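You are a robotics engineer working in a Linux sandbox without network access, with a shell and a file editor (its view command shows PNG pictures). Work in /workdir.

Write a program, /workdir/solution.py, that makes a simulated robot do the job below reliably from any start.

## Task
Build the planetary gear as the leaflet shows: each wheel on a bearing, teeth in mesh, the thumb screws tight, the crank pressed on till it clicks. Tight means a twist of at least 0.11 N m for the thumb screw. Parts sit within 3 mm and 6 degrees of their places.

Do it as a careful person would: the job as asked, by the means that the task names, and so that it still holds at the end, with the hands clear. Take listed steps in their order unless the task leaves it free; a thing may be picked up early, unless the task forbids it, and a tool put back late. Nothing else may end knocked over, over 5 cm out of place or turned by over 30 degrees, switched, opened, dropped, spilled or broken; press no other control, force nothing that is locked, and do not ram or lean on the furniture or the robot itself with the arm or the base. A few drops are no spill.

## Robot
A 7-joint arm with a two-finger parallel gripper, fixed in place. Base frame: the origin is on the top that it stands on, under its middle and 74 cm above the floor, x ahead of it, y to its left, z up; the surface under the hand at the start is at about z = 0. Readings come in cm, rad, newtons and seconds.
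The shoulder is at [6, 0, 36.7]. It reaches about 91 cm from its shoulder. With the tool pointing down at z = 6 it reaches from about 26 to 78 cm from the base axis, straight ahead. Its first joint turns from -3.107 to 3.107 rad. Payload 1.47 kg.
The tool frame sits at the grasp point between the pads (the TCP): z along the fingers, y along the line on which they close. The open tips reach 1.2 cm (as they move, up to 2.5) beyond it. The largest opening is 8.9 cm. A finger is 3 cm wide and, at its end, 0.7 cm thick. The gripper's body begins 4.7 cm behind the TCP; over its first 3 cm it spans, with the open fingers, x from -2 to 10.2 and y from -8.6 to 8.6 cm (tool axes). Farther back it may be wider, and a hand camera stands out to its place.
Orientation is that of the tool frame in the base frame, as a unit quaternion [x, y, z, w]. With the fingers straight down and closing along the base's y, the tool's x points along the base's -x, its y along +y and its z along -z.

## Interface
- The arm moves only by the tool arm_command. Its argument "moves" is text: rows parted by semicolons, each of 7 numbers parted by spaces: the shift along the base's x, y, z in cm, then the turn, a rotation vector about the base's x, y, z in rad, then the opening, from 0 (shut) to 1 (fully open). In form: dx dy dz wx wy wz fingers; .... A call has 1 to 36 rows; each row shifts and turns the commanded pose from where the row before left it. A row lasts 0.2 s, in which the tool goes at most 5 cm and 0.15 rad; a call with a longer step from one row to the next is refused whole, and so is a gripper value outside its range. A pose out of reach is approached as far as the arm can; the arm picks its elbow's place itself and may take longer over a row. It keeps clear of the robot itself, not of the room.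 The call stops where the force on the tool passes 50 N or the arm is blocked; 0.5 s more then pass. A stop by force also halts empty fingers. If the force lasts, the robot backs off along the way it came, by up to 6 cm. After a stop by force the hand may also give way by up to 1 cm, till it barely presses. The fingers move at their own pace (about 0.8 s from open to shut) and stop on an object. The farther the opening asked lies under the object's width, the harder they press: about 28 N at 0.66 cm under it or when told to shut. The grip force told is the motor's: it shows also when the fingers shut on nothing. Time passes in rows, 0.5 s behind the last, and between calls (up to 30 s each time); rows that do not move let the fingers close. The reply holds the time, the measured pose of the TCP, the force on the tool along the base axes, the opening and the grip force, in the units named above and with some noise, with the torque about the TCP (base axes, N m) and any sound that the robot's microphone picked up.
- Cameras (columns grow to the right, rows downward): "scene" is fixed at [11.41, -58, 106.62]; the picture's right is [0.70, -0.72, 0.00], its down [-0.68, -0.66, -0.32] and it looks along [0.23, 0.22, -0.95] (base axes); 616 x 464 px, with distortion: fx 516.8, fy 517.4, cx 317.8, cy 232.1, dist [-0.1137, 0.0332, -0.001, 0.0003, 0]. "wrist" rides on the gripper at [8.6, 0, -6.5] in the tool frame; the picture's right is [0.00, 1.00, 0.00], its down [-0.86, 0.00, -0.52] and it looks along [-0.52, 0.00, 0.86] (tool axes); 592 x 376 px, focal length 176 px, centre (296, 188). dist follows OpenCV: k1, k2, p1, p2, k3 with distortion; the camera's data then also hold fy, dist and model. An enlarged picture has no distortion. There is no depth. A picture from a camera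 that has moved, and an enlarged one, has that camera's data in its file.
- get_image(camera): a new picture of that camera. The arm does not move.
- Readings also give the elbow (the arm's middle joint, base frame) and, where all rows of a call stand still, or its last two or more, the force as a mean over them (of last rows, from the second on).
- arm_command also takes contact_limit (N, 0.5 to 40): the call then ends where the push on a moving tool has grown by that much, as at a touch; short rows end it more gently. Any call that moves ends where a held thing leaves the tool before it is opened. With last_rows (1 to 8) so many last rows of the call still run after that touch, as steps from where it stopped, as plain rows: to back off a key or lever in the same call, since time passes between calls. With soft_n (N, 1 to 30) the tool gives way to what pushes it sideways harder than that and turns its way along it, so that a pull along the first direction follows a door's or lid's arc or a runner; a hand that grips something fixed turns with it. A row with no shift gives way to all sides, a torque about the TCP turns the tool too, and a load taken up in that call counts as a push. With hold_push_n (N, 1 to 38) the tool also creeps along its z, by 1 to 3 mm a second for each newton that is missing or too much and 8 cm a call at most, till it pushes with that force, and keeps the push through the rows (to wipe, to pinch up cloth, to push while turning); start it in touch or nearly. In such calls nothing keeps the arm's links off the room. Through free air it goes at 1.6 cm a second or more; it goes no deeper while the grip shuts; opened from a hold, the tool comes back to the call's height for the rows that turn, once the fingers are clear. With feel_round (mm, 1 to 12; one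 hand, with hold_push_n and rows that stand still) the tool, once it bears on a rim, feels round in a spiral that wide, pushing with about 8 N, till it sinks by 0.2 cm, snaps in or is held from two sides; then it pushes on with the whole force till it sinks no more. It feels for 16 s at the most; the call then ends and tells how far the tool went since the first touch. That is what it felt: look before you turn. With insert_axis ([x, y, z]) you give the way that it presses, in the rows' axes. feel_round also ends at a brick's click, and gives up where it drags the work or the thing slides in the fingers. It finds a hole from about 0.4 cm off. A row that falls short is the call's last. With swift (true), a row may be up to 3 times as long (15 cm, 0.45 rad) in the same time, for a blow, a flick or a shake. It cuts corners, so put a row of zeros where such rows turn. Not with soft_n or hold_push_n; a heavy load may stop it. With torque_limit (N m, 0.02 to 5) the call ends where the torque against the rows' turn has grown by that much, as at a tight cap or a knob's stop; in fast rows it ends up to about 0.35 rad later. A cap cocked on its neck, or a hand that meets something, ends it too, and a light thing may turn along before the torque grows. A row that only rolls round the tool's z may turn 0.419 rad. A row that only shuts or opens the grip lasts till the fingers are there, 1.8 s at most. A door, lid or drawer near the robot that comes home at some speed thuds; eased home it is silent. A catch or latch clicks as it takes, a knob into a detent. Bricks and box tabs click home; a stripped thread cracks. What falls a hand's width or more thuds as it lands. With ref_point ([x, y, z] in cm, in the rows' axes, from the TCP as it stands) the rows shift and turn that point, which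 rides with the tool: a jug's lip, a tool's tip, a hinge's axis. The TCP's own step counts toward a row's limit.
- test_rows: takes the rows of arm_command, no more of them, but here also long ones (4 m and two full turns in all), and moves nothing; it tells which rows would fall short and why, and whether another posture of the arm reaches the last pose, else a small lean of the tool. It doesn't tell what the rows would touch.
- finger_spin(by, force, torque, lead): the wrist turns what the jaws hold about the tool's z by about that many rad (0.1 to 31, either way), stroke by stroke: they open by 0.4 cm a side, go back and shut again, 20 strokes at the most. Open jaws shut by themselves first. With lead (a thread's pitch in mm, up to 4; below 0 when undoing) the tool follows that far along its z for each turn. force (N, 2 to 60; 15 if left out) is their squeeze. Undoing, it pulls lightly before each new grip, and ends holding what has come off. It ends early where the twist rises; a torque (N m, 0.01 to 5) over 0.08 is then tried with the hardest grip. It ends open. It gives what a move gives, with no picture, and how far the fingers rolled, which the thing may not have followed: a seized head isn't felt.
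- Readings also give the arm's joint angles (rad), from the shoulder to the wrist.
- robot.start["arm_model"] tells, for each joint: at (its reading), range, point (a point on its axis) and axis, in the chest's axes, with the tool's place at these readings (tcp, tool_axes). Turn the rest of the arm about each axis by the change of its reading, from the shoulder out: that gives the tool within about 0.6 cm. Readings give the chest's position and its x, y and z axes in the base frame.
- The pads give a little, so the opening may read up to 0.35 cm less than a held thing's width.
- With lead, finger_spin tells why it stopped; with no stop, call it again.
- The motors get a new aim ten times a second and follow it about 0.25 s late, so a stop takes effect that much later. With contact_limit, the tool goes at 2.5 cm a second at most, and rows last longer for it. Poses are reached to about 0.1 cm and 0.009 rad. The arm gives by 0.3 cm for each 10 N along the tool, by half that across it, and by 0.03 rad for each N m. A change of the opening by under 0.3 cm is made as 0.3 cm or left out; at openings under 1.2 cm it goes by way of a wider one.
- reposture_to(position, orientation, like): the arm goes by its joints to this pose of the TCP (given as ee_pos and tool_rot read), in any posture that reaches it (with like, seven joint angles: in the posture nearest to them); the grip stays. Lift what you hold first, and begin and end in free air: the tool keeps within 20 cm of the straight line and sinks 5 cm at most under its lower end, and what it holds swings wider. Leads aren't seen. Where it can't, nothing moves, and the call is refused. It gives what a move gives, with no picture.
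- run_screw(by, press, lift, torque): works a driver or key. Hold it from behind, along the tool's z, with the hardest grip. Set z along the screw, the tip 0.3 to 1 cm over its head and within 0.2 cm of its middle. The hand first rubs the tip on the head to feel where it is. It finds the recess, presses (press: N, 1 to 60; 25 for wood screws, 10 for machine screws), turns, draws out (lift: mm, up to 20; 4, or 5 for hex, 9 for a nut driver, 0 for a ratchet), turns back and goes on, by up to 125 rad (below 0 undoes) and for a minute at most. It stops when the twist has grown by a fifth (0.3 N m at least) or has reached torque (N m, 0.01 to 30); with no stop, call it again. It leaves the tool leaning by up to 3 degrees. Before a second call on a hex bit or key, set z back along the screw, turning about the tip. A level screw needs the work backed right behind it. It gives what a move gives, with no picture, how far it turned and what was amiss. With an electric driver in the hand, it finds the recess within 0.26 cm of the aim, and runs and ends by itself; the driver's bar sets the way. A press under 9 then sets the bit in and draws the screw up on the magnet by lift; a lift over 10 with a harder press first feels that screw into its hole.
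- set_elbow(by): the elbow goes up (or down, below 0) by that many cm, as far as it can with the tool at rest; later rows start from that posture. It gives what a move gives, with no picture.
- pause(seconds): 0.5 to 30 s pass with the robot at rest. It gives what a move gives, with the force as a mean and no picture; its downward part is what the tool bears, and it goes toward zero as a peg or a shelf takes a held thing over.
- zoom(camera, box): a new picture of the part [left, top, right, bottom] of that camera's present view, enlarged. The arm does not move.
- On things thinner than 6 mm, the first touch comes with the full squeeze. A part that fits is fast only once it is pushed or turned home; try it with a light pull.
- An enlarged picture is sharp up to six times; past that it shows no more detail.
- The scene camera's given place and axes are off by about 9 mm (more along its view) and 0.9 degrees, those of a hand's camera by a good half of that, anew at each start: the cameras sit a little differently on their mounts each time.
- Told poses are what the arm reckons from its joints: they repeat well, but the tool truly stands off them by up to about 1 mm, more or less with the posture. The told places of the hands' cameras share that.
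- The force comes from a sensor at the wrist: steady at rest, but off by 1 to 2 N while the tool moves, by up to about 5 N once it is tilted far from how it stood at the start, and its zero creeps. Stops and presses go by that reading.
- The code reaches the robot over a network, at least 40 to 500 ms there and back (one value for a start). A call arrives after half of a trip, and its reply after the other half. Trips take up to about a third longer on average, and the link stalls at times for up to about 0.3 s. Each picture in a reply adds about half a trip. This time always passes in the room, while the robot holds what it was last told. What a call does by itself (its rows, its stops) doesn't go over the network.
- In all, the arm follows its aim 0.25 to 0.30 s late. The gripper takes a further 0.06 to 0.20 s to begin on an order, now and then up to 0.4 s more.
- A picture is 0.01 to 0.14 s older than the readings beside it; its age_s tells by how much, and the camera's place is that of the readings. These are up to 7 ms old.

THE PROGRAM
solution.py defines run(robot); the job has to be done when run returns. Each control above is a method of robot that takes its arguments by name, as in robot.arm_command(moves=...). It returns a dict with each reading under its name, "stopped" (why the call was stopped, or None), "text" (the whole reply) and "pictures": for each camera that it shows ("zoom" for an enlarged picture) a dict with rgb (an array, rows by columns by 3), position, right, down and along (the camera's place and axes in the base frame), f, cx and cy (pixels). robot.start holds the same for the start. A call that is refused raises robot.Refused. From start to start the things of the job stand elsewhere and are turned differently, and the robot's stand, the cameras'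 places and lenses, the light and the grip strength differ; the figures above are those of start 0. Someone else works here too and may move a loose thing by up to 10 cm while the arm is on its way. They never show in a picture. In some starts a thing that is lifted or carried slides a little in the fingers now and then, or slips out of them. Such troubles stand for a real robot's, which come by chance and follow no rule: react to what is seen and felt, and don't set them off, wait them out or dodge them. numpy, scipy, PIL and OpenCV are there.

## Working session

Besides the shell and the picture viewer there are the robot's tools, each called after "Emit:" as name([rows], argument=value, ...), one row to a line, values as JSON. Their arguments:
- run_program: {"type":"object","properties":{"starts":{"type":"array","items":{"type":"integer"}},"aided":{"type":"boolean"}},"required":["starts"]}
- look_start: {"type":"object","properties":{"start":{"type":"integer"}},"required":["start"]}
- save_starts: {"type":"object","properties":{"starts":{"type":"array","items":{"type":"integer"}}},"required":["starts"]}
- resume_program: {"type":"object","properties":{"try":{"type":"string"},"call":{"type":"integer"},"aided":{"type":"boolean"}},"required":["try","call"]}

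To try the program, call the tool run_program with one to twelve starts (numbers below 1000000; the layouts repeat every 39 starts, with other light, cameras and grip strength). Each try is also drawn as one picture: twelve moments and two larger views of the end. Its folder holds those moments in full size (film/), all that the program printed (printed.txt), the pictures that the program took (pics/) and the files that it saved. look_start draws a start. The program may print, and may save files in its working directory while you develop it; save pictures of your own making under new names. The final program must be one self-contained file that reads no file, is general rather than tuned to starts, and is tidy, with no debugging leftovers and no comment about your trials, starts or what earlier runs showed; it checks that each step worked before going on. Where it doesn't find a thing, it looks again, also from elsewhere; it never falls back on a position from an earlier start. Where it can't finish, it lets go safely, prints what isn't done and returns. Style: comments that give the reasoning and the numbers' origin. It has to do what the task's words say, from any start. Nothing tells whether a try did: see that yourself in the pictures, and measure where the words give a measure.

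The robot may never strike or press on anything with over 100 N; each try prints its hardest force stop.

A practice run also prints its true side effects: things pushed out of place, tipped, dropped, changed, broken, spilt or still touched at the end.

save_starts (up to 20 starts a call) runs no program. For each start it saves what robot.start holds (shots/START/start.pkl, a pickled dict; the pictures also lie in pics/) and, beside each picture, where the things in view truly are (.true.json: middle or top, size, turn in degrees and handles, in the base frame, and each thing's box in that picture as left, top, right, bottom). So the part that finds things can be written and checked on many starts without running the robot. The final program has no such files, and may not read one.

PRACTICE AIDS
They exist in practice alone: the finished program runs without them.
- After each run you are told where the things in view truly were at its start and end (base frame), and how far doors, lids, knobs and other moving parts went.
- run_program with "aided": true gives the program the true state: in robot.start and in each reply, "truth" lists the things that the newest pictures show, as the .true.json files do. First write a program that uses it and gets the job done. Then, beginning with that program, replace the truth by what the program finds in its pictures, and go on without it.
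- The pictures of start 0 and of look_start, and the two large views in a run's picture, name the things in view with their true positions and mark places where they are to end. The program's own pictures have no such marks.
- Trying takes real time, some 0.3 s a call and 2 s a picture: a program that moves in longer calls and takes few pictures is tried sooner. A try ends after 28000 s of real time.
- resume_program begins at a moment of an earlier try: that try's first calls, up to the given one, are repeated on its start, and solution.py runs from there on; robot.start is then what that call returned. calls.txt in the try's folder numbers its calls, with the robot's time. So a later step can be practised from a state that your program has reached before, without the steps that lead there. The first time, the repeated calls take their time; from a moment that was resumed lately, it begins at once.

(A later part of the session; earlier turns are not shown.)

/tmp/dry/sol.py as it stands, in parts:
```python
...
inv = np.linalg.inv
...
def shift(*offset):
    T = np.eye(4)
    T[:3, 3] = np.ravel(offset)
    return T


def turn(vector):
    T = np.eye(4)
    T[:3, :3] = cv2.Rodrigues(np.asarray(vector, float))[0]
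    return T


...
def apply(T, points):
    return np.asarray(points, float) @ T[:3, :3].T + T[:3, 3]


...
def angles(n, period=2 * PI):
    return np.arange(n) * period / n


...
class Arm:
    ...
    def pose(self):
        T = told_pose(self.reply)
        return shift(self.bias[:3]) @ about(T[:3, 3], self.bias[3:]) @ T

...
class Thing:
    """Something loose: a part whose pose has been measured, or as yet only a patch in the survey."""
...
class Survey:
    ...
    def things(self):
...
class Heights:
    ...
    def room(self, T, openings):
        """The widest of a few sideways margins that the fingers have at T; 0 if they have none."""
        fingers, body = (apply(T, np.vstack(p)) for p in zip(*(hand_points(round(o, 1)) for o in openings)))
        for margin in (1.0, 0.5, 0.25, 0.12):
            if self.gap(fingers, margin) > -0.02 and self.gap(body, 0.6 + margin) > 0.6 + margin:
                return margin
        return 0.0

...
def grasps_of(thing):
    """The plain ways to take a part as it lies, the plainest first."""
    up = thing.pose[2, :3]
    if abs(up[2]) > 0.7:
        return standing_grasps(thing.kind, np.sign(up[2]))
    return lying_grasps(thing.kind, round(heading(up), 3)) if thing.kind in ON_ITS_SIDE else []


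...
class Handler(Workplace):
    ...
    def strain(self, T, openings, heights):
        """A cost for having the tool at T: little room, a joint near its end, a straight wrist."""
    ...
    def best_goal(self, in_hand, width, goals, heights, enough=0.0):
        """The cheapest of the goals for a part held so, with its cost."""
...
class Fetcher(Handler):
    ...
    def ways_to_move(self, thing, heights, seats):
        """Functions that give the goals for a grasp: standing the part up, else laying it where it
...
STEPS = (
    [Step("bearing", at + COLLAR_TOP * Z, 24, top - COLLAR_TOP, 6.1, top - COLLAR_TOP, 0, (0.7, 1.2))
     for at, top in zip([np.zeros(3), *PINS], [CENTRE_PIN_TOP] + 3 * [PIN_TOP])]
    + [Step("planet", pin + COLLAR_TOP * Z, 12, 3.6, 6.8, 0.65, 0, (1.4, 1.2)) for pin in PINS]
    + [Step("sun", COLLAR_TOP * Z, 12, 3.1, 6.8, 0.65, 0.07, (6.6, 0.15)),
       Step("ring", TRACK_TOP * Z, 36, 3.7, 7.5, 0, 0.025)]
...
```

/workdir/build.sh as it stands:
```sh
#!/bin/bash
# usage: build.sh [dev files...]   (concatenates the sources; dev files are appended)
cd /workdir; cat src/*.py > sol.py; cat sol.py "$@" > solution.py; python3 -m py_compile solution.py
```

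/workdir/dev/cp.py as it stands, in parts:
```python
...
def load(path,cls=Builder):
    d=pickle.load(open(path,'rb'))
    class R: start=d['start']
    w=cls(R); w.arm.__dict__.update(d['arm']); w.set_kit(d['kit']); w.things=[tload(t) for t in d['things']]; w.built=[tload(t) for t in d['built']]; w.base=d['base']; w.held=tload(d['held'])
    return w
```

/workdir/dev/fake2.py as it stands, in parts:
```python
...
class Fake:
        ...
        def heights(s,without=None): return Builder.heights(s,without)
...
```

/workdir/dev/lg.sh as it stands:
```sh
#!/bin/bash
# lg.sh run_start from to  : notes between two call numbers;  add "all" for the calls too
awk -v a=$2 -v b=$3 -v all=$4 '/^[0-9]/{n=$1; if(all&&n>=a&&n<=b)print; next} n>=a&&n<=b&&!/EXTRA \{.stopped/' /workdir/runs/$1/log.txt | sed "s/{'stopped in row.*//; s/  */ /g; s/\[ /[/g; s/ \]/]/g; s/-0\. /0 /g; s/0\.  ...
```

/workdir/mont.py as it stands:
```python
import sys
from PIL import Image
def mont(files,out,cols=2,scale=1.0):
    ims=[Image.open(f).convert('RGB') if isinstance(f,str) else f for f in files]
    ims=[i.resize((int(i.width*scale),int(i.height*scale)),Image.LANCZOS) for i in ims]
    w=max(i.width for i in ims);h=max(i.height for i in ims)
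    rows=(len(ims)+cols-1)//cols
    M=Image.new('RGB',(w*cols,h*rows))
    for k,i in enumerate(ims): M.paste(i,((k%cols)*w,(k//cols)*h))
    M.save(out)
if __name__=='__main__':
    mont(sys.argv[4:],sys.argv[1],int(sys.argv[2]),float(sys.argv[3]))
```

```bash
cd /workdir; W=190 dev/lg.sh 021_start18 280 312 all | cut -c1-190; echo; W=190 dev/lg.sh 021_start17 995 1008 all
```

```text
280 2 t400.8 [29.5 -35.07 9.09] F[0.5 0.1 0.2] T[-0.01 0.08 -0.01] o2.21 g27.3 q[-1.1 0.3 0.1 2.4 -0.1 0.4 -0.4] 
281 12 t403.8 [29.48 -35.06 9.09] F[0.7 -1.1 5.1] T[-0.04 0.09 -0.01] o2.21 g27.8 q[-1.1 0.3 0.1 2.4 -0.1 0.4 -0.4] 
# stir 0.2 [-0.02 0.01 0.] [0.2 -1.2 4.9]
282 1 t404.6 [29.48 -35.06 9.09] F[2.3 -1.8 1.4] T[-0.06 0.04 -0.02] o2.21 g28.2 q[-1.1 0.3 0.1 2.4 -0.1 0.4 -0.4] 
283 2 t405.6 [29.48 -35.06 9.09] F[2.3 -1.7 1.5] T[-0.06 0.05 -0.01] o2.21 g28.1 q[-1.1 0.3 0.1 2.4 -0.1 0.4 -0.4] 
284 3 t406.8 [29.48 -35.05 9.09] F[1.1 -1.9 5.4] T[-0.03 0.05 -0.01] o2.21 g28.0 q[-1.1 0.3 0.1 2.4 -0.1 0.4 -0.4] 
# step 3.37 [-1.2 -0.2 3.9] [29.39 -35.] 2.21
285 3 t408.0 [29.48 -35.05 9.08] F[1.0 -1.1 11.5] T[-0.02 0.04 -0.01] o2.21 g28.1 q[-1.1 0.3 0.1 2.4 -0.1 0.4 -0.4] 
# step 3.36 [-1.3 0.6 10.] [29.39 -35.] 2.21
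286 3 t409.2 [29.48 -35.06 9.08] F[0.7 -2.5 2.2] T[-0.06 0.08 0.0] o2.21 g27.4 q[-1.1 0.3 0.1 2.4 -0.1 0.4 -0.4] 
# worked bearing 3.36
287 1 t410.8 [29.46 -35.03 8.98] F[0.3 0.3 0.1] T[-0.04 0.05 -0.02] o2.77 g0.1 q[-1.1 0.3 0.1 2.4 -0.1 0.4 -0.4] 
288 2 t411.9 [29.39 -34.97 11.75] F[0.5 0.3 -0.1] T[-0.04 0.07 -0.01] o2.77 g0.1 q[-1.1 0.3 0.1 2.4 -0.1 0.4 -0.4] 
289 1 t413.1 [29.42 -34.98 11.84] F[0.3 0.1 0.0] T[-0.01 0.04 -0.01] o1.16 g0.0 q[-1.1 0.2 0.1 2.4 -0.1 0.5 -0.4] 
290 4 t414.5 [29.25 -34.92 11.78] F[0.3 0.1 0.0] T[-0.01 0.05 -0.02] o1.16 g0.0 q[-1.0 0.2 0.0 2.4 -0.0 0.5 0.0] 
291 zoom
# locate 291 [0.01 0.05 0.01] 0.0 0.92
292 1 t415.4 [29.33 -35.04 10.21] F[0.1 0.1 -0.1] T[-0.02 0.02 -0.01] o1.16 g0.0 q[-1.0 0.3 0.0 2.4 -0.0 0.4 0.0] 
293 1 t416.2 [29.19 -34.86 10.18] F[0.3 -0.1 -0.3] T[0.02 0.04 -0.01] o1.16 g0.1 q[-1.0 0.3 0.0 2.4 -0.0 0.4 0.0] 
294 1 t417.0 [29.3 -34.99 10.26] F[0.2 0.1 -0.2] T[-0.01 0.03 -0.01] o1.16 g0.2 q[-1.0 0.3 0.0 2.4 -0.0 0.4 0.0] 
295 12 {lim3} t418.2 [29.3 -35.0 9.73] F[0.2 0.0 -0.2] T[-0.03 0.01 -0.02] o1.16 g0.1 q[-1.0 0.3 0.0 2.4 -0.0 0.4 0.0] stopped in row 3: touch 
296 2 t419.2 [29.29 -35.0 9.75] F[0.2 0.2 -0.3] T[-0.02 0.03 -0.02] o1.16 g0.0 q[-1.0 0.3 0.0 2.4 -0.0 0.4 0.0] 
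297 3 t420.4 [29.21 -34.9 9.74] F[-0.3 0.2 5.2] T[0.0 0.1 -0.01] o1.16 g0.0 q[-1.0 0.3 0.0 2.4 -0.0 0.4 0.0] 
# step 3.59 [-0.5 0 5.5] [29.12 -34.85] 1.16
298 3 t421.6 [29.16 -34.86 9.7] F[0.0 1.7 11.2] T[0.03 0.06 -0.01] o1.16 g0.8 q[-1.0 0.3 0.0 2.4 0.0 0.4 0.0] 
# step 3.55 [-0.2 1.5 11.5] [29.07 -34.81] 1.16
299 3 t422.8 [29.15 -34.84 9.63] F[-1.2 2.3 16.6] T[0.01 0.07 -0.01] o1.16 g0.1 q[-1.0 0.3 0.0 2.4 0.0 0.4 0.0] 
# step 3.48 [-1.4 2.1 16.9] [29.06 -34.79] 1.16
300 3 t424.0 [29.15 -34.82 9.5] F[-1.0 1.1 20.2] T[0.0 0.05 -0.01] o1.16 g0.1 q[-1.0 0.3 0.0 2.4 0.0 0.4 0.0] 
# step 3.35 [-1.2 0.9 20.5] [29.06 -34.77] 1.16
301 3 t425.2 [29.14 -34.8 9.18] F[0.3 0.2 20.0] T[-0.08 0.04 -0.02] o1.16 g0.6 q[-1.0 0.3 0.0 2.5 0.0 0.4 0.0] 
# step 3.03 [0.1 0 20.3] [29.05 -34.75] 1.16
302 3 t426.4 [29.12 -34.81 8.49] F[0.6 0.1 20.1] T[-0.12 0.05 -0.01] o1.16 g0.8 q[-1.0 0.3 0.0 2.5 0.0 0.3 0.0] 
# step 2.34 [0.4 -0.1 20.4] [29.03 -34.76] 1.16
303 3 t427.6 [29.13 -34.82 7.78] F[0.4 0.7 19.8] T[0.01 0.02 -0.01] o1.16 g0.5 q[-1.0 0.4 0.0 2.4 0.0 0.3 -0.0] 
# step 1.63 [0.2 0.5 20.1] [29.04 -34.77] 1.16
304 3 t428.8 [29.12 -34.78 7.08] F[0.5 -0.4 20.2] T[-0.05 0.02 -0.02] o1.16 g0.2 q[-1.0 0.4 0.0 2.4 0.0 0.3 0.0] 
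# step 0.93 [0.3 -0.6 20.5] [29.03 -34.73] 1.16
305 3 t430.0 [29.12 -34.81 6.83] F[-4.2 5.3 33.2] T[0.0 0.0 -0.01] o1.19 g1.2 q[-1.0 0.4 0.0 2.4 0.0 0.3 0.0] 
# step 0.68 [-4.4 5.1 33.5] [29.03 -34.76] 1.19
306 3 t431.2 [29.11 -34.8 6.82] F[-3.3 5.6 38.5] T[-0.02 -0.03 -0.02] o1.19 g1.5 q[-1.0 0.4 0.0 2.4 0.0 0.3 -0.0] 
# step 0.67 [-3.5 5.4 38.8] [29.02 -34.75] 1.19
307 3 t432.1 [29.07 -34.75 6.59] F[-0.6 1.5 2.3] T[-0.01 0.04 0.0] o1.16 g0.1 q[-1.0 0.4 0.0 2.4 0.0 0.3 -0.0] stops so far: 1 the hardest at 70 N | stopped in row 2: the force on the tool p
# step 0.44 [-0.8 1.3 2.6] [28.98 -34.7] 1.16
308 3 t433.3 [29.08 -34.77 6.59] F[-0.6 1.6 2.4] T[-0.01 0.06 -0.01] o1.16 g0.0 q[-1.0 0.4 0.0 2.4 0.0 0.3 -0.0] stops so far: 1 the hardest at 70 N {'stops so far': '1 the hardest at 70 N'}
309 6 t435.1 [29.09 -34.77 11.71] F[0.4 0.2 -0.4] T[-0.04 0.06 -0.02] o1.16 g0.1 q[-1.0 0.2 -0.0 2.5 0.0 0.4 -0.0] stops so far: 1 the hardest at 70 N {'stops so far': '1 the hardest at 70 N
# pressed 0.44
310 1 t436.0 [29.09 -34.75 12.23] F[0.4 0.2 -0.2] T[-0.03 0.06 -0.02] o1.16 g0.1 q[-1.0 0.2 -0.0 2.5 0.0 0.4 -0.0] stops so far: 1 the hardest at 70 N {'stops so far': '1 the hardest at 70 N
311 1 t436.8 [29.31 -35.03 10.9] F[0.6 -0.3 -0.1] T[0.04 0.07 -0.01] o1.16 g0.1 q[-1.0 0.3 -0.0 2.4 0.0 0.4 -0.0] stops so far: 1 the hardest at 70 N {'stops so far': '1 the hardest at 70 N'
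312 6 {lim8} t438.6 [29.23 -34.88 8.82] F[0.3 0.1 -0.1] T[-0.01 0.04 -0.01] o1.16 g0.1 q[-1.0 0.3 -0.0 2.4 0.0 0.4 -0.0] stops so far: 1 the hardest at 70 N {'stops so far': '1 the hardest a

995 1 t1374.6 [33.71 -39.39 7.83] F[0.3 0.7 -0.1] T[-0.08 0.05 0.0] o1.17 g0.1 q[-0.7 0.5 -0.2 2.2 0.2 0.5 -0.2] 
996 1 t1375.3 [33.69 -39.21 7.69] F[0.3 0.8 0.0] T[-0.1 0.06 0.01] o1.17 g0.1 q[-0.7 0.5 -0.2 2.2 0.2 0.5 -0.2] 
997 1 t1376.1 [33.69 -39.34 7.81] F[0.2 0.9 -0.2] T[-0.12 0.05 0.0] o1.17 g0.1 q[-0.7 0.5 -0.2 2.2 0.2 0.5 -0.2] 
998 4 {lim3} t1377.4 [33.69 -39.42 7.32] F[0.2 0.6 0.5] T[-0.14 0.01 0.01] o1.17 g0.1 q[-0.7 0.5 -0.2 2.2 0.2 0.4 -0.2] stopped in row 3: touch 
999 2 t1378.4 [33.73 -39.35 7.33] F[0.1 0.8 0.3] T[-0.12 0.04 0.0] o1.17 g0.1 q[-0.7 0.5 -0.2 2.2 0.2 0.5 -0.2] 
1000 3 t1379.5 [33.66 -39.44 7.3] F[-0.1 0.0 4.6] T[-0.19 0.09 0.01] o1.17 g0.6 q[-0.7 0.5 -0.2 2.2 0.2 0.4 -0.2] 
# step 0.41 [-0.2 -0.8 4.3] [33.75 -39.46] 1.17
1001 3 t1380.7 [33.58 -39.48 7.26] F[-1.2 0.5 11.2] T[-0.18 0.24 0.01] o1.21 g0.8 q[-0.7 0.5 -0.2 2.2 0.2 0.4 -0.2] 
# step 0.37 [-1.3 -0.3 10.9] [33.67 -39.5] 1.21
1002 3 t1381.9 [33.58 -39.49 7.25] F[-2.3 1.6 18.0] T[-0.13 0.33 0.0] o1.21 g1.5 q[-0.7 0.5 -0.2 2.2 0.2 0.4 -0.2] 
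# step 0.36 [-2.4 0.8 17.7] [33.67 -39.51] 1.21
1003 3 t1383.1 [33.57 -39.47 7.25] F[-0.5 0.9 21.9] T[-0.16 0.34 0.0] o1.21 g2.0 q[-0.7 0.5 -0.2 2.2 0.2 0.4 -0.2] 
# step 0.36 [-0.6 0.1 21.6] [33.66 -39.49] 1.21
1004 3 t1384.3 [33.56 -39.47 7.24] F[-1.1 2.1 27.5] T[-0.14 0.36 0.0] o1.23 g2.4 q[-0.7 0.5 -0.2 2.2 0.2 0.4 -0.2] 
# step 0.35 [-1.2 1.3 27.2] [33.65 -39.49] 1.23
1005 3 t1385.5 [33.54 -39.47 7.23] F[-1.8 2.5 34.4] T[-0.14 0.49 0.0] o1.28 g3.5 q[-0.7 0.5 -0.2 2.2 0.2 0.4 -0.2] 
# step 0.34 [-1.9 1.7 34.1] [33.63 -39.49] 1.28
1006 3 t1386.7 [33.48 -39.37 7.28] F[-1.4 2.5 4.2] T[-0.06 0.13 -0.01] o1.23 g0.2 q[-0.7 0.5 -0.2 2.2 0.2 0.4 -0.2] stops so far: 1 the hardest at 50 N | stopped in row 3: the force on the t
# step 0.39 [-1.5 1.7 3.9] [33.57 -39.39] 1.23
1007 3 t1387.9 [33.53 -39.39 7.28] F[-1.1 2.2 3.8] T[-0.07 0.12 -0.02] o1.23 g0.0 q[-0.7 0.5 -0.2 2.2 0.2 0.4 -0.2] stops so far: 1 the hardest at 50 N {'stops so far': '1 the hardest at 50 
1008 3 t1389.1 [33.63 -39.36 9.26] F[0.3 0.8 -0.3] T[-0.11 0.05 0.0] o1.23 g0.1 q[-0.7 0.5 -0.2 2.2 0.2 0.4 -0.2] stops so far: 1 the hardest at 50 N {'stops so far': '1 the hardest at 50 N'
# pressed 0.39
```

```bash
cd /workdir; for s in 0 12 17 9; do echo == $s; n=$(grep -n "DROP 7" runs/021_start$s/log.txt | cut -d: -f1); tail -n +$n runs/021_start$s/log.txt | grep "^#" | sed 's/  */ /g' | cut -c1-170 | head -42; done
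```

```text
== 0
# DROP 7 sun [-3.13 -5.27 13.14] now [ -2.49 -15.18 2.32]
# TROUBLE test drop
# survey 4 [('sun', -2, -15, 0.7), ('rin', -20, 4, 0.8), ('scr', -2, -19, 1.9), ('scr', 3, -13, 1.8), ('scr', -4, 16, 1.1)]
# teeth 600 [0.46 0.3 0.28] [0.18 0.16 0.18]
# examine 604 sun 0.94 merit 0.67 [ 0.69 -15.23 3.24] tilt 105.9
# examine 608 screw 0.99 merit 1.87 [ -1.81 -17.15 1.73] tilt 90.0
# examine 612 screw 0.92 merit 1.82 [ 1.62 -12.3 1.74] tilt 90.0
# plan sun direct None
# plan sun grasp standing None
# plan sun grasp lying ('cost', 1.28, 'open', 3.2, 'z.up', -0.87, 'cam', -0.5)
# fit 615 sun 0.99 [ 0.04 -0.01 0. 0. 0. -0. ]
# picked sun 1.95 [ 0.09 -0. 0.02 -0. -0. -0. ]
# goal 0.09
# fit 622 sun 0.98 [ 0.06 -0.04 -0.08 0. -0.02 0. ]
# fit 622 sun 0.45 [ 0.04 -0.05 -0.1 0.1 0.01 0.04]
# fit 622 sun 0.17 [-0.05 -0.12 0.13 0.21 0.03 0.02]
# fit 622 sun 0.27 [ 0.09 0.13 -0.05 -0.21 0.01 -0.04]
# fit 622 sun 0.39 [ 0.03 0.03 -0.09 -0.1 -0. -0.02]
# fit 622 sun 0.98 [ 0.04 -0.05 -0.07 0. -0.02 0. ]
# examine 631 sun 0.93 merit 1.0 [16.73 0.59 3.25] tilt 105.69
# plan sun direct None
# plan sun grasp standing None
# plan sun grasp lying ('cost', 0.82, 'open', 3.2, 'z.up', -0.97, 'cam', -0.26)
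# fit 634 sun 1.0 [ 0. -0.04 -0. 0. -0. -0. ]
# picked sun 2.01 [-0.09 0. -0.01 0. -0. 0. ]
# goal 0.08
# fit 642 sun 0.98 [ 0.09 -0.01 -0.06 -0.01 -0.02 0.01]
# fit 642 sun 0.5 [ 0.09 -0.03 -0.06 0.1 -0.01 0.06]
# fit 642 sun 0.22 [ 0.22 -0.08 -0.03 0.21 0.03 0.04]
# fit 642 sun 0.38 [ 0.04 0.06 -0.06 -0.21 -0.03 -0.05]
# fit 642 sun 0.59 [ 0.04 -0.02 -0.02 -0.1 -0. -0.02]
# fit 642 sun 0.98 [ 0.06 -0.02 -0.04 -0.01 -0.02 0.01]
# examine 651 sun 0.95 merit 1.0 [ 10.82 -10.39 3.27] tilt 105.93
# plan sun direct None
# plan sun grasp standing None
# plan sun grasp lying ('cost', 0.56, 'open', 3.2, 'z.up', -1.0, 'cam', 0.0)
# fit 654 sun 1.0 [ 0. -0.01 0. -0. -0. 0. ]
# picked sun 1.95 [ 0.02 0. 0.01 0. -0. -0. ]
# goal 0.07
# fit 661 sun 0.96 [ 0.04 -0.01 -0.08 -0. -0.01 0.01]
# fit 661 sun 0.46 [-0.02 -0.01 0.03 0.1 0.02 0.02]
# fit 661 sun 0.43 [-0.02 0.06 0.03 0.21 0.02 0. ]
== 12
# DROP 7 sun [ 6.65 0.4 13.06] now [12.03 0.8 3.37]
# TROUBLE test drop
# survey 4 [('spa', -2, -20, 0.9), ('spa', 19, -10, 0.8), ('sun', 11, 1, 0.8), ('car', 22, 3, 0.9), ('cra', 13, 3, 0.9), ('scr', 5, -10, 2.2), ('scr', 5, 10, 1.9), ('scr'
# teeth 636 [0.1 0.74 5. ] [0.17 0.17 0.19]
# examine 640 sun 0.89 merit 0.79 [8.76 1.64 2.89] tilt 80.29
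# examine 644 crank 0.44 merit 0.86 [13.52 6.13 1.65] tilt 92.53
# examine 648 screw 0.3 merit 1.19 [12.94 -0.14 1. ] tilt 64.17
# plan sun direct None
# plan sun grasp standing None
# plan sun grasp lying None
# plan sun awkwa standing None
# plan sun awkwa lying None
# examine 652 carrier 0.94 merit 0.88 [22.37 2.11 0.85] tilt 0.0
# examine 656 screw 0.86 merit 1.91 [ 4.81 11.7 1.76] tilt 90.0
# plan sun direct None
# plan sun grasp standing None
# plan sun grasp lying None
# plan sun awkwa standing None
# plan sun awkwa lying None
# plan carrier grasp standing ('cost', 0.0, 'open', 3.2, 'z.up', -1.0, 'cam', 0.0)
# fit 660 carrier 1.0 [-0.01 0.02 -0. -0. 0. -0. ]
# picked carrier 1.98 [-0.06 -0. 0.03 -0. 0. 0. ]
# goal 0.01
# fit 667 carrier 1.0 [ 0.02 0.02 -0.08 -0. 0. 0.01]
# fit 667 carrier 1.0 [ 0.01 0.02 -0.08 -0. 0. 0.01]
# examine 676 sun 0.72 merit 1.0 [8.66 1.64 3.34] tilt 86.15
# plan sun direct None
# plan sun grasp standing None
# plan sun grasp lying None
# plan sun awkwa standing None
# plan sun awkwa lying None
# plan sun direct None
# plan sun grasp standing None
# plan sun grasp lying None
# plan sun awkwa standing None
# plan sun awkwa lying None
# plan carrier grasp standing ('cost', 0.0, 'open', 3.2, 'z.up', -1.0, 'cam', 0.0)
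# fit 680 carrier 1.0 [-0.04 -0. -0. -0. 0. -0. ]
# picked carrier 1.98 [-0.02 -0. 0.02 0. 0. -0. ]
# goal 0.0
# fit 687 carrier 1.0 [ 0.04 -0.04 -0.05 -0. 0. -0. ]
# fit 687 carrier 1.0 [ 0.03 -0.05 -0.05 -0. 0.01 -0. ]
== 17
# DROP 7 sun [ 3.19 3.41 13.08] now [18.81 0.67 2.37]
# TROUBLE test drop
# survey 6 [('spa', -2, -21, 0.7), ('spa', 15, 0, 1.0), ('sun', 19, 0, 0.7), ('rin', -19, 4, 0.8), ('car', 16, 14, 0.8), ('cra', 6, -18, 0.9), ('scr', 27, 3, 2.1), ('scr'
# teeth 1227 [ 1.11 0.31 -1.06] [0.16 0.15 0.11]
# examine 1231 sun 0.86 merit 0.66 [21.94 0.81 3. ] tilt 104.81
# examine 1235 spacer 0.87 merit 0.98 [15.08 -0.11 0.78] tilt 0.0
# examine 1239 screw 0.92 merit 1.35 [21.81 -3.15 0.62] tilt 54.72
# plan sun direct None
# plan sun grasp standing None
# plan sun grasp lying ('cost', 0.82, 'open', 3.2, 'z.up', -0.97, 'cam', -0.26)
# fit 1242 sun 0.87 [ 0.01 0.04 0. -0. 0. -0. ]
# picked sun 2.0 [-0.09 0. -0.07 -0. -0. 0. ]
# goal 0.07
# fit 1249 sun 0.95 [-0.05 -0. 0.12 0. -0. -0.01]
# fit 1249 sun 0.63 [-0.01 0.01 0.08 0.1 -0. 0.03]
# fit 1249 sun 0.39 [-0.06 -0.05 0.09 0.21 -0.01 0.06]
# fit 1249 sun 0.33 [-0.16 0.03 0.07 -0.21 -0.05 -0.03]
# fit 1249 sun 0.48 [-0. 0.05 0.07 -0.1 -0.01 -0.04]
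# fit 1249 sun 0.94 [-0.03 -0. 0.11 0.01 -0.01 -0.01]
# examine 1258 sun 0.91 merit 1.0 [14.88 4.25 3.11] tilt 104.79
# plan sun direct None
# plan sun grasp standing None
# plan sun grasp lying ('cost', 0.82, 'open', 3.2, 'z.up', -0.97, 'cam', -0.26)
# fit 1261 sun 0.98 [-0.01 0.02 0. 0. 0. 0. ]
# picked sun 2.0 [ 0.03 -0. -0.02 -0. 0. 0. ]
# goal 0.16
# fit 1268 sun 1.0 [ 0.01 0.02 -0.01 -0. -0.01 0.01]
# fit 1268 sun 0.54 [ 0.06 -0.01 -0.05 0.1 -0.01 0.04]
# fit 1268 sun 0.38 [-0.13 -0.07 0.02 0.21 -0.02 0.07]
# fit 1268 sun 0.39 [-0.06 0.09 -0.01 -0.21 -0.02 -0.06]
# fit 1268 sun 0.59 [ 0.03 0.02 -0.02 -0.1 0. -0.03]
# fit 1268 sun 1.0 [ 0.01 0.02 -0.01 -0.01 -0.01 0.01]
# examine 1277 sun 0.93 merit 1.0 [ -3.22 -12.27 3.05] tilt 105.12
# plan sun direct None
# plan sun grasp standing None
# plan sun grasp lying ('cost', 1.08, 'open', 3.2, 'z.up', -0.87, 'cam', -0.5)
# fit 1280 sun 0.98 [-0.01 -0.01 0. 0. 0. -0. ]
# picked sun 2.0 [-0.03 -0. -0.02 0. -0. 0.01]
# goal 0.16
# fit 1287 sun 0.97 [ 0.01 -0.04 0.07 0. 0.01 0. ]
# fit 1287 sun 0.44 [ 0.02 -0.08 0.09 0.1 0.02 0.03]
# fit 1287 sun 0.19 [-0.02 -0.1 -0.18 0.21 -0.02 0.02]
== 9
# DROP 7 sun [-1.62 5.04 13.23] now [-16.95 17.83 1.57]
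# TROUBLE test drop
# survey 4 [('spa', -6, -20, 0.6), ('spa', 11, -3, 0.9), ('rin', -20, 4, 0.7)]
# teeth 1124 [ 0.24 -1.72 0.5 ] [0.18 0.15 0.17]
# survey 1 []
# survey 1 [('rin', -20, 4, 0.7)]
# survey 1 [('spa', 11, -3, 0.9)]
# survey 1 [('spa', -6, -20, 0.6)]
# survey 1 [('car', 23, 7, 0.9)]
# survey 1 [('cra', 15, -19, 0.9), ('scr', 19, -10, 2.1), ('scr', 25, -17, 2.1), ('scr', 18, -18, 1.2)]
# survey 1 []
# survey 1 []
# survey 1 []
# survey 1 [('spa', 30, -18, 0.9), ('scr', 32, -7, 1.2)]
# survey 1 []
# survey 1 []
# survey 1 []
# survey 1 []
# examine 1163 sun 0.44 merit 0.15 [ 38.35 -16.58 -1.33] tilt 22.83
# examine 1171 sun 0.95 merit 0.15 [-19.18 20.24 2.59] tilt 106.6
# plan sun direct None
# plan sun grasp standing None
# plan sun grasp lying None
# plan sun awkwa standing None
# plan sun awkwa lying None
# examine 1175 ring 0.99 merit 0.75 [-19.48 4.09 0.82] tilt 0.0
# plan sun direct None
# plan sun grasp standing None
# plan sun grasp lying None
# plan sun awkwa standing None
# plan sun awkwa lying None
# plan ring grasp standing ('cost', 1.45, 'open', 2.82, 'z.up', -0.94, 'cam', -0.34)
# fit 1180 ring 0.91 [-0.04 -0. -0. 0. -0. 0.05]
# picked ring 1.41 [-0.02 0. 0.02 -0.01 0. 0.01]
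# goal 0.12
# fit 1187 ring 0.85 [ 0.3 0.03 0.07 -0. 0.01 -0.07]
# fit 1187 ring 0.88 [ 0.01 0.01 0.06 -0.01 0.01 -0.12]
# examine 1196 sun 0.94 merit 1.0 [-19.23 20.21 2.46] tilt 105.21
# plan sun direct None
# plan sun grasp standing None
# plan sun grasp lying None
# plan sun awkwa standing None
```

```bash
cd /workdir; cat dev/cp.py; echo ----; cat dev/fake.py; echo ----; cat dev/fake2.py; echo; cat dev/ed.py
```

```text
import sys; sys.path.insert(0,'/workdir/dev')
from off import *
def tload(d):
    if d is None: return None
    t=object.__new__(Thing); t.__dict__.update(d); return t
def load(path,cls=Builder):
    d=pickle.load(open(path,'rb'))
    class R: start=d['start']
    w=cls(R); w.arm.__dict__.update(d['arm']); w.set_kit(d['kit']); w.things=[tload(t) for t in d['things']]; w.built=[tload(t) for t in d['built']]; w.base=d['base']; w.held=tload(d['held'])
    return w
----
"""Dry run: kinematic fake robot, perfect perception, collision check against the true heights."""
import sys; sys.path.insert(0,'/workdir/dev')
from off import *
import sol, traceback
FITS=pickle.load(open('/workdir/dev/fits.pkl','rb'))
class Fake:
    class Refused(Exception): pass
    def __init__(s,n):
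        s.start=Dummy(n).start; s.kin=Kinematics(s.start); s.T=told_pose(s.start); s.q=np.array(s.start['joint angles']); s.o=8.87; s.t=0; s.calls=0
        s.floor=-99; s.width=0; s.aim=None; s.hit=set(); s.ctx=''; s.pics=0; s.check=None
    def reply(s,stopped=None,F=0,text=''):
        s.calls+=1; s.t+=0.8
        q=s.kin.inverse(s.T)
        if q is not None: s.q=q
        return {'t':s.t,'ee_pos':s.T[:3,3].tolist(),'tool_rot':Rotation.from_matrix(s.T[:3,:3]).as_quat().tolist(),'contact_force':[0,0,F],'wrist_torque':[0,0,0],'opening':s.o,'joint angles':s.q.tolist(),'stopped':stopped,'text':text}
    def arm_command(s,moves,contact_limit=None,torque_limit=None,**k):
        rows=np.array([[float(v) for v in r.split()] for r in moves.split(';')]); assert len(rows)<=36 and np.isfinite(rows).all()
        pen=getattr(s,'pen',0)
        for r in rows:
            assert norm(r[:3])<=5 and (norm(r[3:6])<=0.15 or (not r[:3].any() and norm(r[3:6])<=.419)),r
            s.t+=max(0.2,norm(r[:3])/2.5) if contact_limit else 0.2
            o=max(r[6]*8.88,s.width); s.t+=abs(o-s.o)*0.1; s.o=o
            s.T=shift(r[:3]-pen*Z)@about(s.T[:3,3],r[3:6])@s.T
            pen=max(0,s.floor-s.T[2,3]); s.T[2,3]+=pen
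            if s.check: s.check()
            if torque_limit:
                s.turned+=-r[5]
                if s.turned>38: s.spun=1; return s.reply('the torque grew')
            if pen and contact_limit: s.pen=0; return s.reply('touch')
        s.pen=pen
        return dict(s.reply(F=pen/0.04),heard='snap' if pen>.5 and 'crank' in s.ctx else '')
    def reposture_to(s,position,orientation,like):
        s.T=told_pose(dict(ee_pos=position,tool_rot=orientation)); s.t+=3; return s.reply()
    def zoom(s,camera,box):
        p=dict(s.start['pictures']['wrist']); C=s.T@CAMERA; k=592/(box[2]-box[0]); s.t+=.5; s.pics+=1
        p.update(right=C[:3,0],down=C[:3,1],along=C[:3,2],position=C[:3,3],f=p['f']*k,cx=(p['cx']-box[0])*k,cy=(p['cy']-box[1])*k); p.pop('fy',0)
        return {'pictures':{'zoom':p}}
def dry(n,steps=None,verbose=False):
    D=data(n); kit=D['kit']; R=Fake(n)
    truth=[Thing(k,T) for k,v in FITS.items() for s,T,_ in v if s==n and k!='bearing']
    truth+=[Thing('bearing',kit@shift(*at,1.4)) for at in BEARING_PEGS]
    for t in D['truth']:
        if t['name']=='planet gear' and min(norm((np.array(t['centre'])-x.middle)[:2]) for x in truth if x.kind=='planet')>1:
            truth.append(Thing('planet',shift(np.array(t['centre'])-.7*Z)@turn(rad(t['yaw'])*Z)))
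    sol.measure=lambda kind,views,near,kit:(lambda t:(t.pose.copy(),.9) if t and norm((t.middle-near)[:2])<3 else (None,0))(min([t for t in truth if t.kind==kind],key=lambda t:norm(t.middle-near),default=None))
    def note(what,*a):
        if what=='plan': (verbose or not a[2] or a[1]!='direct') and print('   plan',a[0],a[1],a[2] and (round(a[2].grasp.cost,2),round(a[2].opening,1),round(float(a[2].grasp.pose[:3,0]@a[2].grasp.up),2)))
        elif what in('TROUBLE',) or (what=='goal' and a[0]>1): print('  ',what,*a)
    sol.note=note; sol.refine=lambda cues,T,*a:(T,.9)
    class B(Builder):
        def survey(s,tiles,aside=np.zeros(3)):
            def add(*a): pass
            s.maps.add=add; Builder.survey(s,tiles,aside)
        def part_fitter(s,thing,margin=.4):
            f=Builder.part_fitter(s,thing,margin)
            return lambda start,pivot,spread:(start,.9)
        def heights(s,without=None): return Builder.heights(s,without)
        def locate(s): b=s.base; sol.search_level=lambda *a:np.zeros(4); Builder.locate(s); s.base=b
        def planets_heading(s): Builder.planets_heading(s); return 0.
        def pick(s,thing,pick):
            t=min(truth,key=lambda t:norm(t.middle-thing.middle)); R.skip=t; s.hmap=None; assert norm(t.middle-thing.middle)<.5
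            g=s.arm.grip
            def grip(w):
                if w==0: R.width=pick.grasp.width
                g(w)
            s.arm.grip=grip
            try: Builder.pick(s,thing,pick)
            finally: s.arm.grip=g
            truth.remove(t)
        def let_go(s):
            t=Builder.let_go(s); R.width=0; R.floor=-99
            if norm((t.middle-s.base[:3,3])[:2])>7: truth.append(Thing(t.kind,t.pose@about((0,0,1.105),PI*X) if t.kind=='spacer' and t.pose[2,2]<-.7 else t.pose)); R.skip=truth[-1]
            s.hmap=None; return t
        def move_part(s,thing,seats=()):
            if verbose: at=inv(kit)@thing.pose; print('   move',thing.kind,at[:3,3],'axis',at[:3,2],'reach',round(norm((thing.middle-s.arm.kin.shoulder)[:2])),'rel heading',round(wrap(heading(thing.pose[:3,2])-heading(s.arm.kin.shoulder-thing.middle)),2))
            return Builder.move_part(s,thing,seats)
        def recover(s): raise Hopeless('stop')
        def carry(s,goals,hover,enough=0.):
            g=Builder.carry(s,goals,hover,enough); R.floor=(g@inv(s.held.pose))[2,3]; return g
        def work_in(s,T,step,axis): R.floor=T[2,3]+max(step.bites-.15,0); return Builder.work_in(s,T,step,axis)
        def find_mouth(s,T,step,axis): R.floor=T[2,3]+step.bites-.15; s.touch_at(shift(0,0,step.entry+.35)@T,1,3)
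        def tap_in(s,T): R.spun=R.turned=0; R.floor=T[2,3]-LEAD_IN; print('   tap lean',round(np.degrees(np.arccos(-R.T[2,2]))),R.q); return Builder.tap_in(s,T)
        def screw_down(s,free):
            R.width=1.85; r=Builder.screw_down(s,free); R.width=0; return r
        def find_head(s,screw): return s.base@shift(*screw.pose[:2,3],PIN_TOP-LEAD_IN-THREAD*R.spun)
        def press(s,part,spot,opening,start,limit=44):
            R.floor=apply(s.base@part.pose,spot)[2]+tip_reach(opening); r=Builder.press(s,part,spot,opening,start,limit); R.floor=-99; return r
    w=B(R); w.set_kit(kit); w.maps=Survey(kit); w.hmap=None; R.skip=None
    for b,d in D['survey']: w.maps.add(b,vload(d),kit,[])
    def check():
        if w.hmap is None:
            w.hmap=w.fixed.copy()
            for t in truth:
                if t is not R.skip: w.hmap.add(t.pose,t.solid)
            for t in w.built[:-1 if 'screw' in R.ctx and w.built[-1].kind=='screw' and len(w.built)>int(R.ctx[5:])+1 else None]: w.hmap.add(w.base@t.pose,t.solid)
        g=w.hmap.gap(apply(R.T,np.vstack(hand_points(round(R.o,1)))),0.0)
        if g<-0.08 and R.ctx not in R.hit: R.hit.add(R.ctx); print('   COLLISION',R.ctx,round(g,2),apply(inv(kit),R.T[:3,3]),R.o,[f.name for f in traceback.extract_stack() if 'sol.py' in f.filename][-6:])
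    R.check=check
    w.survey(TILES); times=[round(R.t)]
    for i,step in enumerate(STEPS):
        if steps and step.kind not in steps: w.built.append(Thing(step.kind,shift(step.place)@turn(PIN_ANGLES[0]*Z*(step.kind=='carrier')))); continue
        R.ctx=f'{step.kind}{i}'; t0=R.t; c0=time.time(); w.hmap=None
        try: w.do(step)
        except Trouble as e: print('   FAILED',R.ctx,e); break
        times.append((step.kind[:2],round(R.t-t0),round(time.time()-c0)))
    w.withdraw(); print(n,'t',round(R.t),'calls',R.calls,'pics',R.pics,' '.join(str(t).replace(' ','').replace("'",'') for t in times),flush=True)
if __name__=='__main__':
    for n in [int(a) for a in sys.argv[1].split(',')]: dry(n,sys.argv[2].split(',') if len(sys.argv)>2 else None,len(sys.argv)>3)
----
"""Dry run: kinematic fake robot, perfect perception, collision check against the true heights."""
import sys; sys.path.insert(0,'/workdir/dev')
from off import *
import sol, traceback
class Fake:
    class Refused(Exception): pass
    def __init__(s,n):
        s.start=Dummy(n).start; s.kin=Kinematics(s.start); s.T=told_pose(s.start); s.q=np.array(s.start['joint angles']); s.o=8.87; s.t=0; s.calls=0
        s.floor=-99; s.width=0; s.aim=None; s.hit=set(); s.ctx=''; s.pics=0; s.check=None
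    def reply(s,stopped=None,F=0,text=''):
        s.calls+=1; s.t+=0.8
        q=s.kin.inverse(s.T)
        if q is not None: s.q=q
        return {'t':s.t,'ee_pos':s.T[:3,3].tolist(),'tool_rot':Rotation.from_matrix(s.T[:3,:3]).as_quat().tolist(),'contact_force':[0,0,F],'wrist_torque':[0,0,0],'opening':s.o,'joint angles':s.q.tolist(),'stopped':stopped,'text':text}
    def arm_command(s,moves,contact_limit=None,torque_limit=None,**k):
        rows=np.array([[float(v) for v in r.split()] for r in moves.split(';')]); assert len(rows)<=36 and np.isfinite(rows).all()
        pen=getattr(s,'pen',0)
        for r in rows:
            assert norm(r[:3])<=5 and (norm(r[3:6])<=0.15 or (not r[:3].any() and norm(r[3:6])<=.419)),r
            s.t+=max(0.2,norm(r[:3])/2.5) if contact_limit else 0.2
            o=max(r[6]*8.88,s.width); s.t+=abs(o-s.o)*0.1; s.o=o
            s.T=shift(r[:3]-pen*Z)@about(s.T[:3,3],r[3:6])@s.T
            pen=max(0,s.floor-s.T[2,3]); s.T[2,3]+=pen
            if s.check: s.check()
            if torque_limit:
                s.turned+=-r[5]
                if s.turned>38: s.spun=1; return s.reply('the torque grew')
            if pen and contact_limit: s.pen=0; return s.reply('touch')
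        s.pen=pen
        return dict(s.reply(F=pen/0.04),heard='snap' if pen>.5 and 'crank' in s.ctx else '')
    def reposture_to(s,position,orientation,like):
        s.T=told_pose(dict(ee_pos=position,tool_rot=orientation)); s.t+=3; return s.reply()
    def zoom(s,camera,box):
        p=dict(s.start['pictures']['wrist']); C=s.T@CAMERA; k=592/(box[2]-box[0]); s.t+=.5; s.pics+=1
        p.update(right=C[:3,0],down=C[:3,1],along=C[:3,2],position=C[:3,3],f=p['f']*k,cx=(p['cx']-box[0])*k,cy=(p['cy']-box[1])*k); p.pop('fy',0)
        return {'pictures':{'zoom':p}}
def dry(n,steps=None,verbose=False):
    rng=np.random.default_rng(n); base=n%20; kit=kit0(base)@shift(0,0,-.03); R=Fake(base)
    truth=[Thing('bearing',kit@shift(*at,1.4)) for at in BEARING_PEGS]
    H=Heights(kit,lambda x:np.full(len(x),15.5)); H.add(kit,SOLIDS['base'])
    for t in truth: H.add(t.pose,t.solid)
    def put(kind,Rm,at=None):
        for _ in range(3000):
            p=np.array(at if at is not None else (rng.uniform(-28,31),rng.uniform(-22,13)),float); at=None
            T=turn(rng.uniform(0,2*PI)*Z)@Rm; P=Thing(kind,T).points; T=shift(p[0]-P[:,0].mean(),p[1]-P[:,1].mean(),-P[:,2].min())@T
            P=Thing(kind,T).points; on=inside(MAT,P)
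            if on.mean()>.8: T=shift(0,0,MAT_TOP)@T
            elif on.any() or P[:,1].min()<-23.8 or P[:,1].max()>15: continue
            t=Thing(kind,kit@T); Q=t.points.copy(); Q[:,2]=kit[2,3]+.9
            r=norm((t.middle-R.kin.shoulder)[:2])
            if H.gap(Q,1.0)>0 and H.gap(Q,.5)>0 and H.gap(Q,0)>0 and r<76 and (r>21 or kind=='ring'): truth.append(t); H.add(t.pose,[np.vstack(t.solid)]); return
        raise SystemExit('no place')
    I=np.eye(4); put('ring',I,(-19.5,4) if rng.random()<.85 else None); put('carrier',I); put('crank',turn(PI/2*X)); put('sun',I)
    for _ in range(3): put('planet',I); put('spacer',I if rng.random()<.8 else LYING); put('screw',LYING)
    def patches():
        out=[]
        for t in truth:
            P=apply(inv(kit),t.points); hull=P[cv2.convexHull(P[:,:2].astype(np.float32),returnPoints=False).ravel()]
            if t.kind in('screw','bearing'): out.append(Survey.patch(w.maps,t.kind,(apply(inv(kit)@t.pose,(0,0,2.)) if t.kind=='screw' else P.mean(0))+polar(1.25,angles(12)),2.8,1.5))
            else: out.append(Survey.patch(w.maps,t.kind,hull,PATCHES[t.kind][1],.8))
        return out
    sol.measure=lambda kind,views,near,kit:(lambda t:(t.pose.copy(),.9) if t and norm((t.middle-near)[:2])<3 else (None,0))(min([t for t in truth if t.kind==kind],key=lambda t:norm(t.middle-near),default=None))
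    def note(what,*a):
        if what=='plan': verbose and print('   plan',a[0],a[1],a[2] and (round(a[2].grasp.cost,2),round(a[2].opening,1),round(float(a[2].grasp.pose[:3,0]@a[2].grasp.up),2)))
        elif what in('TROUBLE',) : print('  ',what,*a)
    sol.note=note; sol.refine=lambda cues,T,*a:(T,.9)
    class B(Builder):
        def survey(s,tiles,aside=np.zeros(3)):
            def add(*a): pass
            s.maps.add=add; Builder.survey(s,tiles,aside)
        def part_fitter(s,thing,margin=.4):
            f=Builder.part_fitter(s,thing,margin)
            return lambda start,pivot,spread:(start,.9)
        def heights(s,without=None): return Builder.heights(s,without)
        def locate(s): b=s.base; sol.search_level=lambda *a:np.zeros(4); Builder.locate(s); s.base=b
        def planets_heading(s): Builder.planets_heading(s); return 0.
        def pick(s,thing,pick):
            t=min(truth,key=lambda t:norm(t.middle-thing.middle)); R.skip=t; s.hmap=None; assert norm(t.middle-thing.middle)<.5
            g=s.arm.grip
            def grip(w):
                if w==0: R.width=pick.grasp.width
                g(w)
            s.arm.grip=grip
            try: Builder.pick(s,thing,pick)
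            finally: s.arm.grip=g
            truth.remove(t)
        def let_go(s):
            t=Builder.let_go(s); R.width=0; R.floor=-99
            if norm((t.middle-s.base[:3,3])[:2])>7: truth.append(Thing(t.kind,t.pose@about((0,0,1.105),PI*X) if t.kind=='spacer' and t.pose[2,2]<-.7 else t.pose)); R.skip=truth[-1]
            s.hmap=None; return t
        def move_part(s,thing,seats=()):
            if verbose: at=inv(kit)@thing.pose; print('   move',thing.kind,at[:3,3],'axis',at[:3,2],'reach',round(norm((thing.middle-s.arm.kin.shoulder)[:2])),'rel heading',round(wrap(heading(thing.pose[:3,2])-heading(s.arm.kin.shoulder-thing.middle)),2))
            return Builder.move_part(s,thing,seats)
        def recover(s): raise Hopeless('stop')
        def carry(s,goals,hover,enough=0.):
            g=Builder.carry(s,goals,hover,enough); R.floor=(g@inv(s.held.pose))[2,3]; return g
        def work_in(s,T,step,axis): R.floor=T[2,3]+max(step.bites-.15,0); return Builder.work_in(s,T,step,axis)
        def find_mouth(s,T,step,axis): R.floor=T[2,3]+step.bites-.15; s.touch_at(shift(0,0,step.entry+.35)@T,1,3)
        def tap_in(s,T): R.spun=R.turned=0; R.floor=T[2,3]-LEAD_IN; return Builder.tap_in(s,T)
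        def screw_down(s,free):
            R.width=1.85; r=Builder.screw_down(s,free); R.width=0; return r
        def find_head(s,screw): return s.base@shift(*screw.pose[:2,3],PIN_TOP-LEAD_IN-THREAD*R.spun)
        def press(s,part,spot,opening,start,limit=44):
            R.floor=apply(s.base@part.pose,spot)[2]+tip_reach(opening); r=Builder.press(s,part,spot,opening,start,limit); R.floor=-99; return r
    w=B(R); w.set_kit(kit); w.maps=Survey(kit); w.hmap=None; R.skip=None
    w.maps.things=patches
    def check():
        if w.hmap is None:
            w.hmap=w.fixed.copy()
            for t in truth:
                if t is not R.skip: w.hmap.add(t.pose,t.solid)
            for t in w.built[:-1 if 'screw' in R.ctx and w.built[-1].kind=='screw' and len(w.built)>int(R.ctx[5:])+1 else None]: w.hmap.add(w.base@t.pose,t.solid)
        g=w.hmap.gap(apply(R.T,np.vstack(hand_points(round(R.o,1)))),0.0)
        if g<-0.08 and R.ctx not in R.hit: R.hit.add(R.ctx); print('   COLLISION',R.ctx,round(g,2),apply(inv(kit),R.T[:3,3]),R.o,[f.name for f in traceback.extract_stack() if 'sol.py' in f.filename][-6:])
    R.check=check
    w.survey(TILES); times=[round(R.t)]
    for i,step in enumerate(STEPS):
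        if steps and step.kind not in steps: w.built.append(Thing(step.kind,shift(step.place)@turn(PIN_ANGLES[0]*Z*(step.kind=='carrier')))); continue
        R.ctx=f'{step.kind}{i}'; t0=R.t; c0=time.time(); w.hmap=None
        try: w.do(step)
        except Trouble as e: print('   FAILED',n,R.ctx,e,[(np.round(apply(inv(kit),t.middle),1),round(norm((t.middle-R.kin.shoulder)[:2]))) for t in truth if t.kind==step.kind]); break
        times.append((step.kind[:2],round(R.t-t0),round(time.time()-c0)))
    w.withdraw(); print(n,'t',round(R.t),'calls',R.calls,'pics',R.pics,' '.join(str(t).replace(' ','').replace("'",'') for t in times),flush=True)
if __name__=='__main__':
    for n in eval(sys.argv[1]): dry(n,sys.argv[2].split(',') if len(sys.argv)>2 else None,len(sys.argv)>3)

def sub(path, old, new, count=1):
    s=open('/workdir/'+path).read()
    assert s.count(old)>=1, (path, old[:70])
    open('/workdir/'+path,'w').write(s.replace(old,new) if count==0 else s.replace(old,new,count))
def between(path, a, b, new):
    s=open('/workdir/'+path).read(); i=s.index(a); j=s.index(b,i) if b else len(s)
    open('/workdir/'+path,'w').write(s[:i]+new+s[j:])
```

```bash
cd /workdir; ./build.sh; cat dev/off.py; cat > dev/t_sun.py <<'E'
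import sys; sys.path.insert(0,'/workdir/dev')
from cp import *
w=load('/workdir/runs/021_start0/cp_7.pkl')
d=pickle.load(open('/workdir/runs/021_start0/ex651.pkl','rb'))
w.things=[t for t in w.things if t.kind!='sun']; th=Thing('sun',d['pose']); w.things.append(th)
H=w.heights(th); seats=[w.base@shift(STEPS[7].place)@turn(a*Z) for a in angles(12)]
ways=w.ways_to_move(th,H,seats); st=ways[0](None); print(len(st),[np.round(apply(inv(w.kit),T[:3,3]),0) for T in st[::12]])
for g in grasps_of(th):
    T=th.pose@g.pose
    print(round(g.cost,2),'lean w',round(np.degrees(np.arccos(-T[2,2]))),'part z',np.round(g.pose[2,2],2),'cam',round(g.pose[:3,0]@g.up,2),'room',H.room(T,(3.2,2.0)),'strain',round(w.strain(T,(3.2,2.),H),1),'goal',round(w.best_goal(inv(g.pose),2.,st,H)[0],1)) if g.pose[2,2]<-.3 else 0
E
python3 dev/t_sun.py
```

```text
import sys, json, pickle, glob, time
sys.path.insert(0,'/workdir')
from sol import *
from PIL import Image
from mont import mont
np.set_printoptions(suppress=True,precision=3,linewidth=170)
def loadpic(path):
    d=json.load(open(path+'.json')); d['rgb']=np.array(Image.open(path+'.png').convert('RGB')); return d
def vload(d): return View(d['picture'],d['mount'],d['gains'])
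def overlay(view,pts,s=2,col=(255,0,255),im=None):
    if im is None: im=cv2.resize(view.picture['rgb'],None,fx=s,fy=s,interpolation=cv2.INTER_CUBIC)
    for u in view.project(pts)*s-0.5: cv2.circle(im,(int(round(u[0])),int(round(u[1]))),1,col,-1)
    return im
def truth0(s): return json.load(open(f'/workdir/shots/{s}/pics/000_scene.true.json'))['things']
def kit0(s):
    b=[t for t in truth0(s) if t['name']=='skate bearing']; yaw=rad(b[0]['yaw'])
    c=np.mean([t['centre'] for t in b],0); c[2]=0
    return shift(c)@turn(yaw*Z)@shift(19.25,15,0)
class Dummy:
    def __init__(s,n): s.start=pickle.load(open(f'/workdir/shots/{n}/start.pkl','rb'))
STARTS=[0,2,3,4,6,8,10,12,16,17]
def data(s): return pickle.load(open(f'/workdir/runs/006_start{s}/data.pkl','rb'))
KIND={'skate bearing':'bearing','planet gear':'planet','sun gear':'sun','ring gear':'ring','brass spacer':'spacer','carrier bridge':'carrier','thumb screw':'screw','crank':'crank','hand crank':'crank'}
72 [array([15.,  2.,  1.]), array([13.,  8.,  1.]), array([ -3., -12.,   1.]), array([-13.,  -8.,   1.]), array([11., -8.,  1.]), array([  9., -16.,   1.])]
1.28 lean w 46 part z -0.5 cam -0.5 room 0.0 strain inf goal 0.6
1.28 lean w 46 part z -0.5 cam 0.5 room 1.0 strain inf goal inf
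1.47 lean w 68 part z -0.79 cam -0.79 room 0.0 strain inf goal 0.4
1.47 lean w 68 part z -0.79 cam 0.79 room 0.0 strain inf goal 0.0
1.55 lean w 61 part z -0.71 cam -0.71 room 0.0 strain inf goal 0.5
1.55 lean w 61 part z -0.71 cam 0.71 room 0.0 strain inf goal 0.1
1.61 lean w 76 part z -0.87 cam -0.87 room 0.0 strain inf goal 0.3
1.61 lean w 76 part z -0.87 cam 0.87 room 0.0 strain inf goal 0.0
1.67 lean w 68 part z -0.79 cam -0.79 room 0.0 strain inf goal 0.4
1.67 lean w 68 part z -0.79 cam 0.79 room 0.0 strain inf goal 0.0
1.81 lean w 76 part z -0.87 cam -0.87 room 0.0 strain inf goal 0.3
1.81 lean w 76 part z -0.87 cam 0.87 room 0.0 strain inf goal 0.0
2.12 lean w 46 part z -0.5 cam -0.5 room 0.0 strain inf goal 0.6
2.12 lean w 46 part z -0.5 cam 0.5 room 1.0 strain inf goal inf
2.31 lean w 68 part z -0.79 cam -0.79 room 0.0 strain inf goal 0.4
2.31 lean w 68 part z -0.79 cam 0.79 room 0.0 strain inf goal 0.0
2.39 lean w 61 part z -0.71 cam -0.71 room 0.0 strain inf goal 0.5
2.39 lean w 61 part z -0.71 cam 0.71 room 0.0 strain inf goal 0.1
2.45 lean w 76 part z -0.87 cam -0.87 room 0.0 strain inf goal 0.3
2.45 lean w 76 part z -0.87 cam 0.87 room 0.0 strain inf goal 0.0
2.51 lean w 68 part z -0.79 cam -0.79 room 0.0 strain inf goal 0.4
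2.51 lean w 68 part z -0.79 cam 0.79 room 0.0 strain inf goal 0.0
2.65 lean w 76 part z -0.87 cam -0.87 room 0.0 strain inf goal 0.3
2.65 lean w 76 part z -0.87 cam 0.87 room 0.0 strain inf goal 0.0
```

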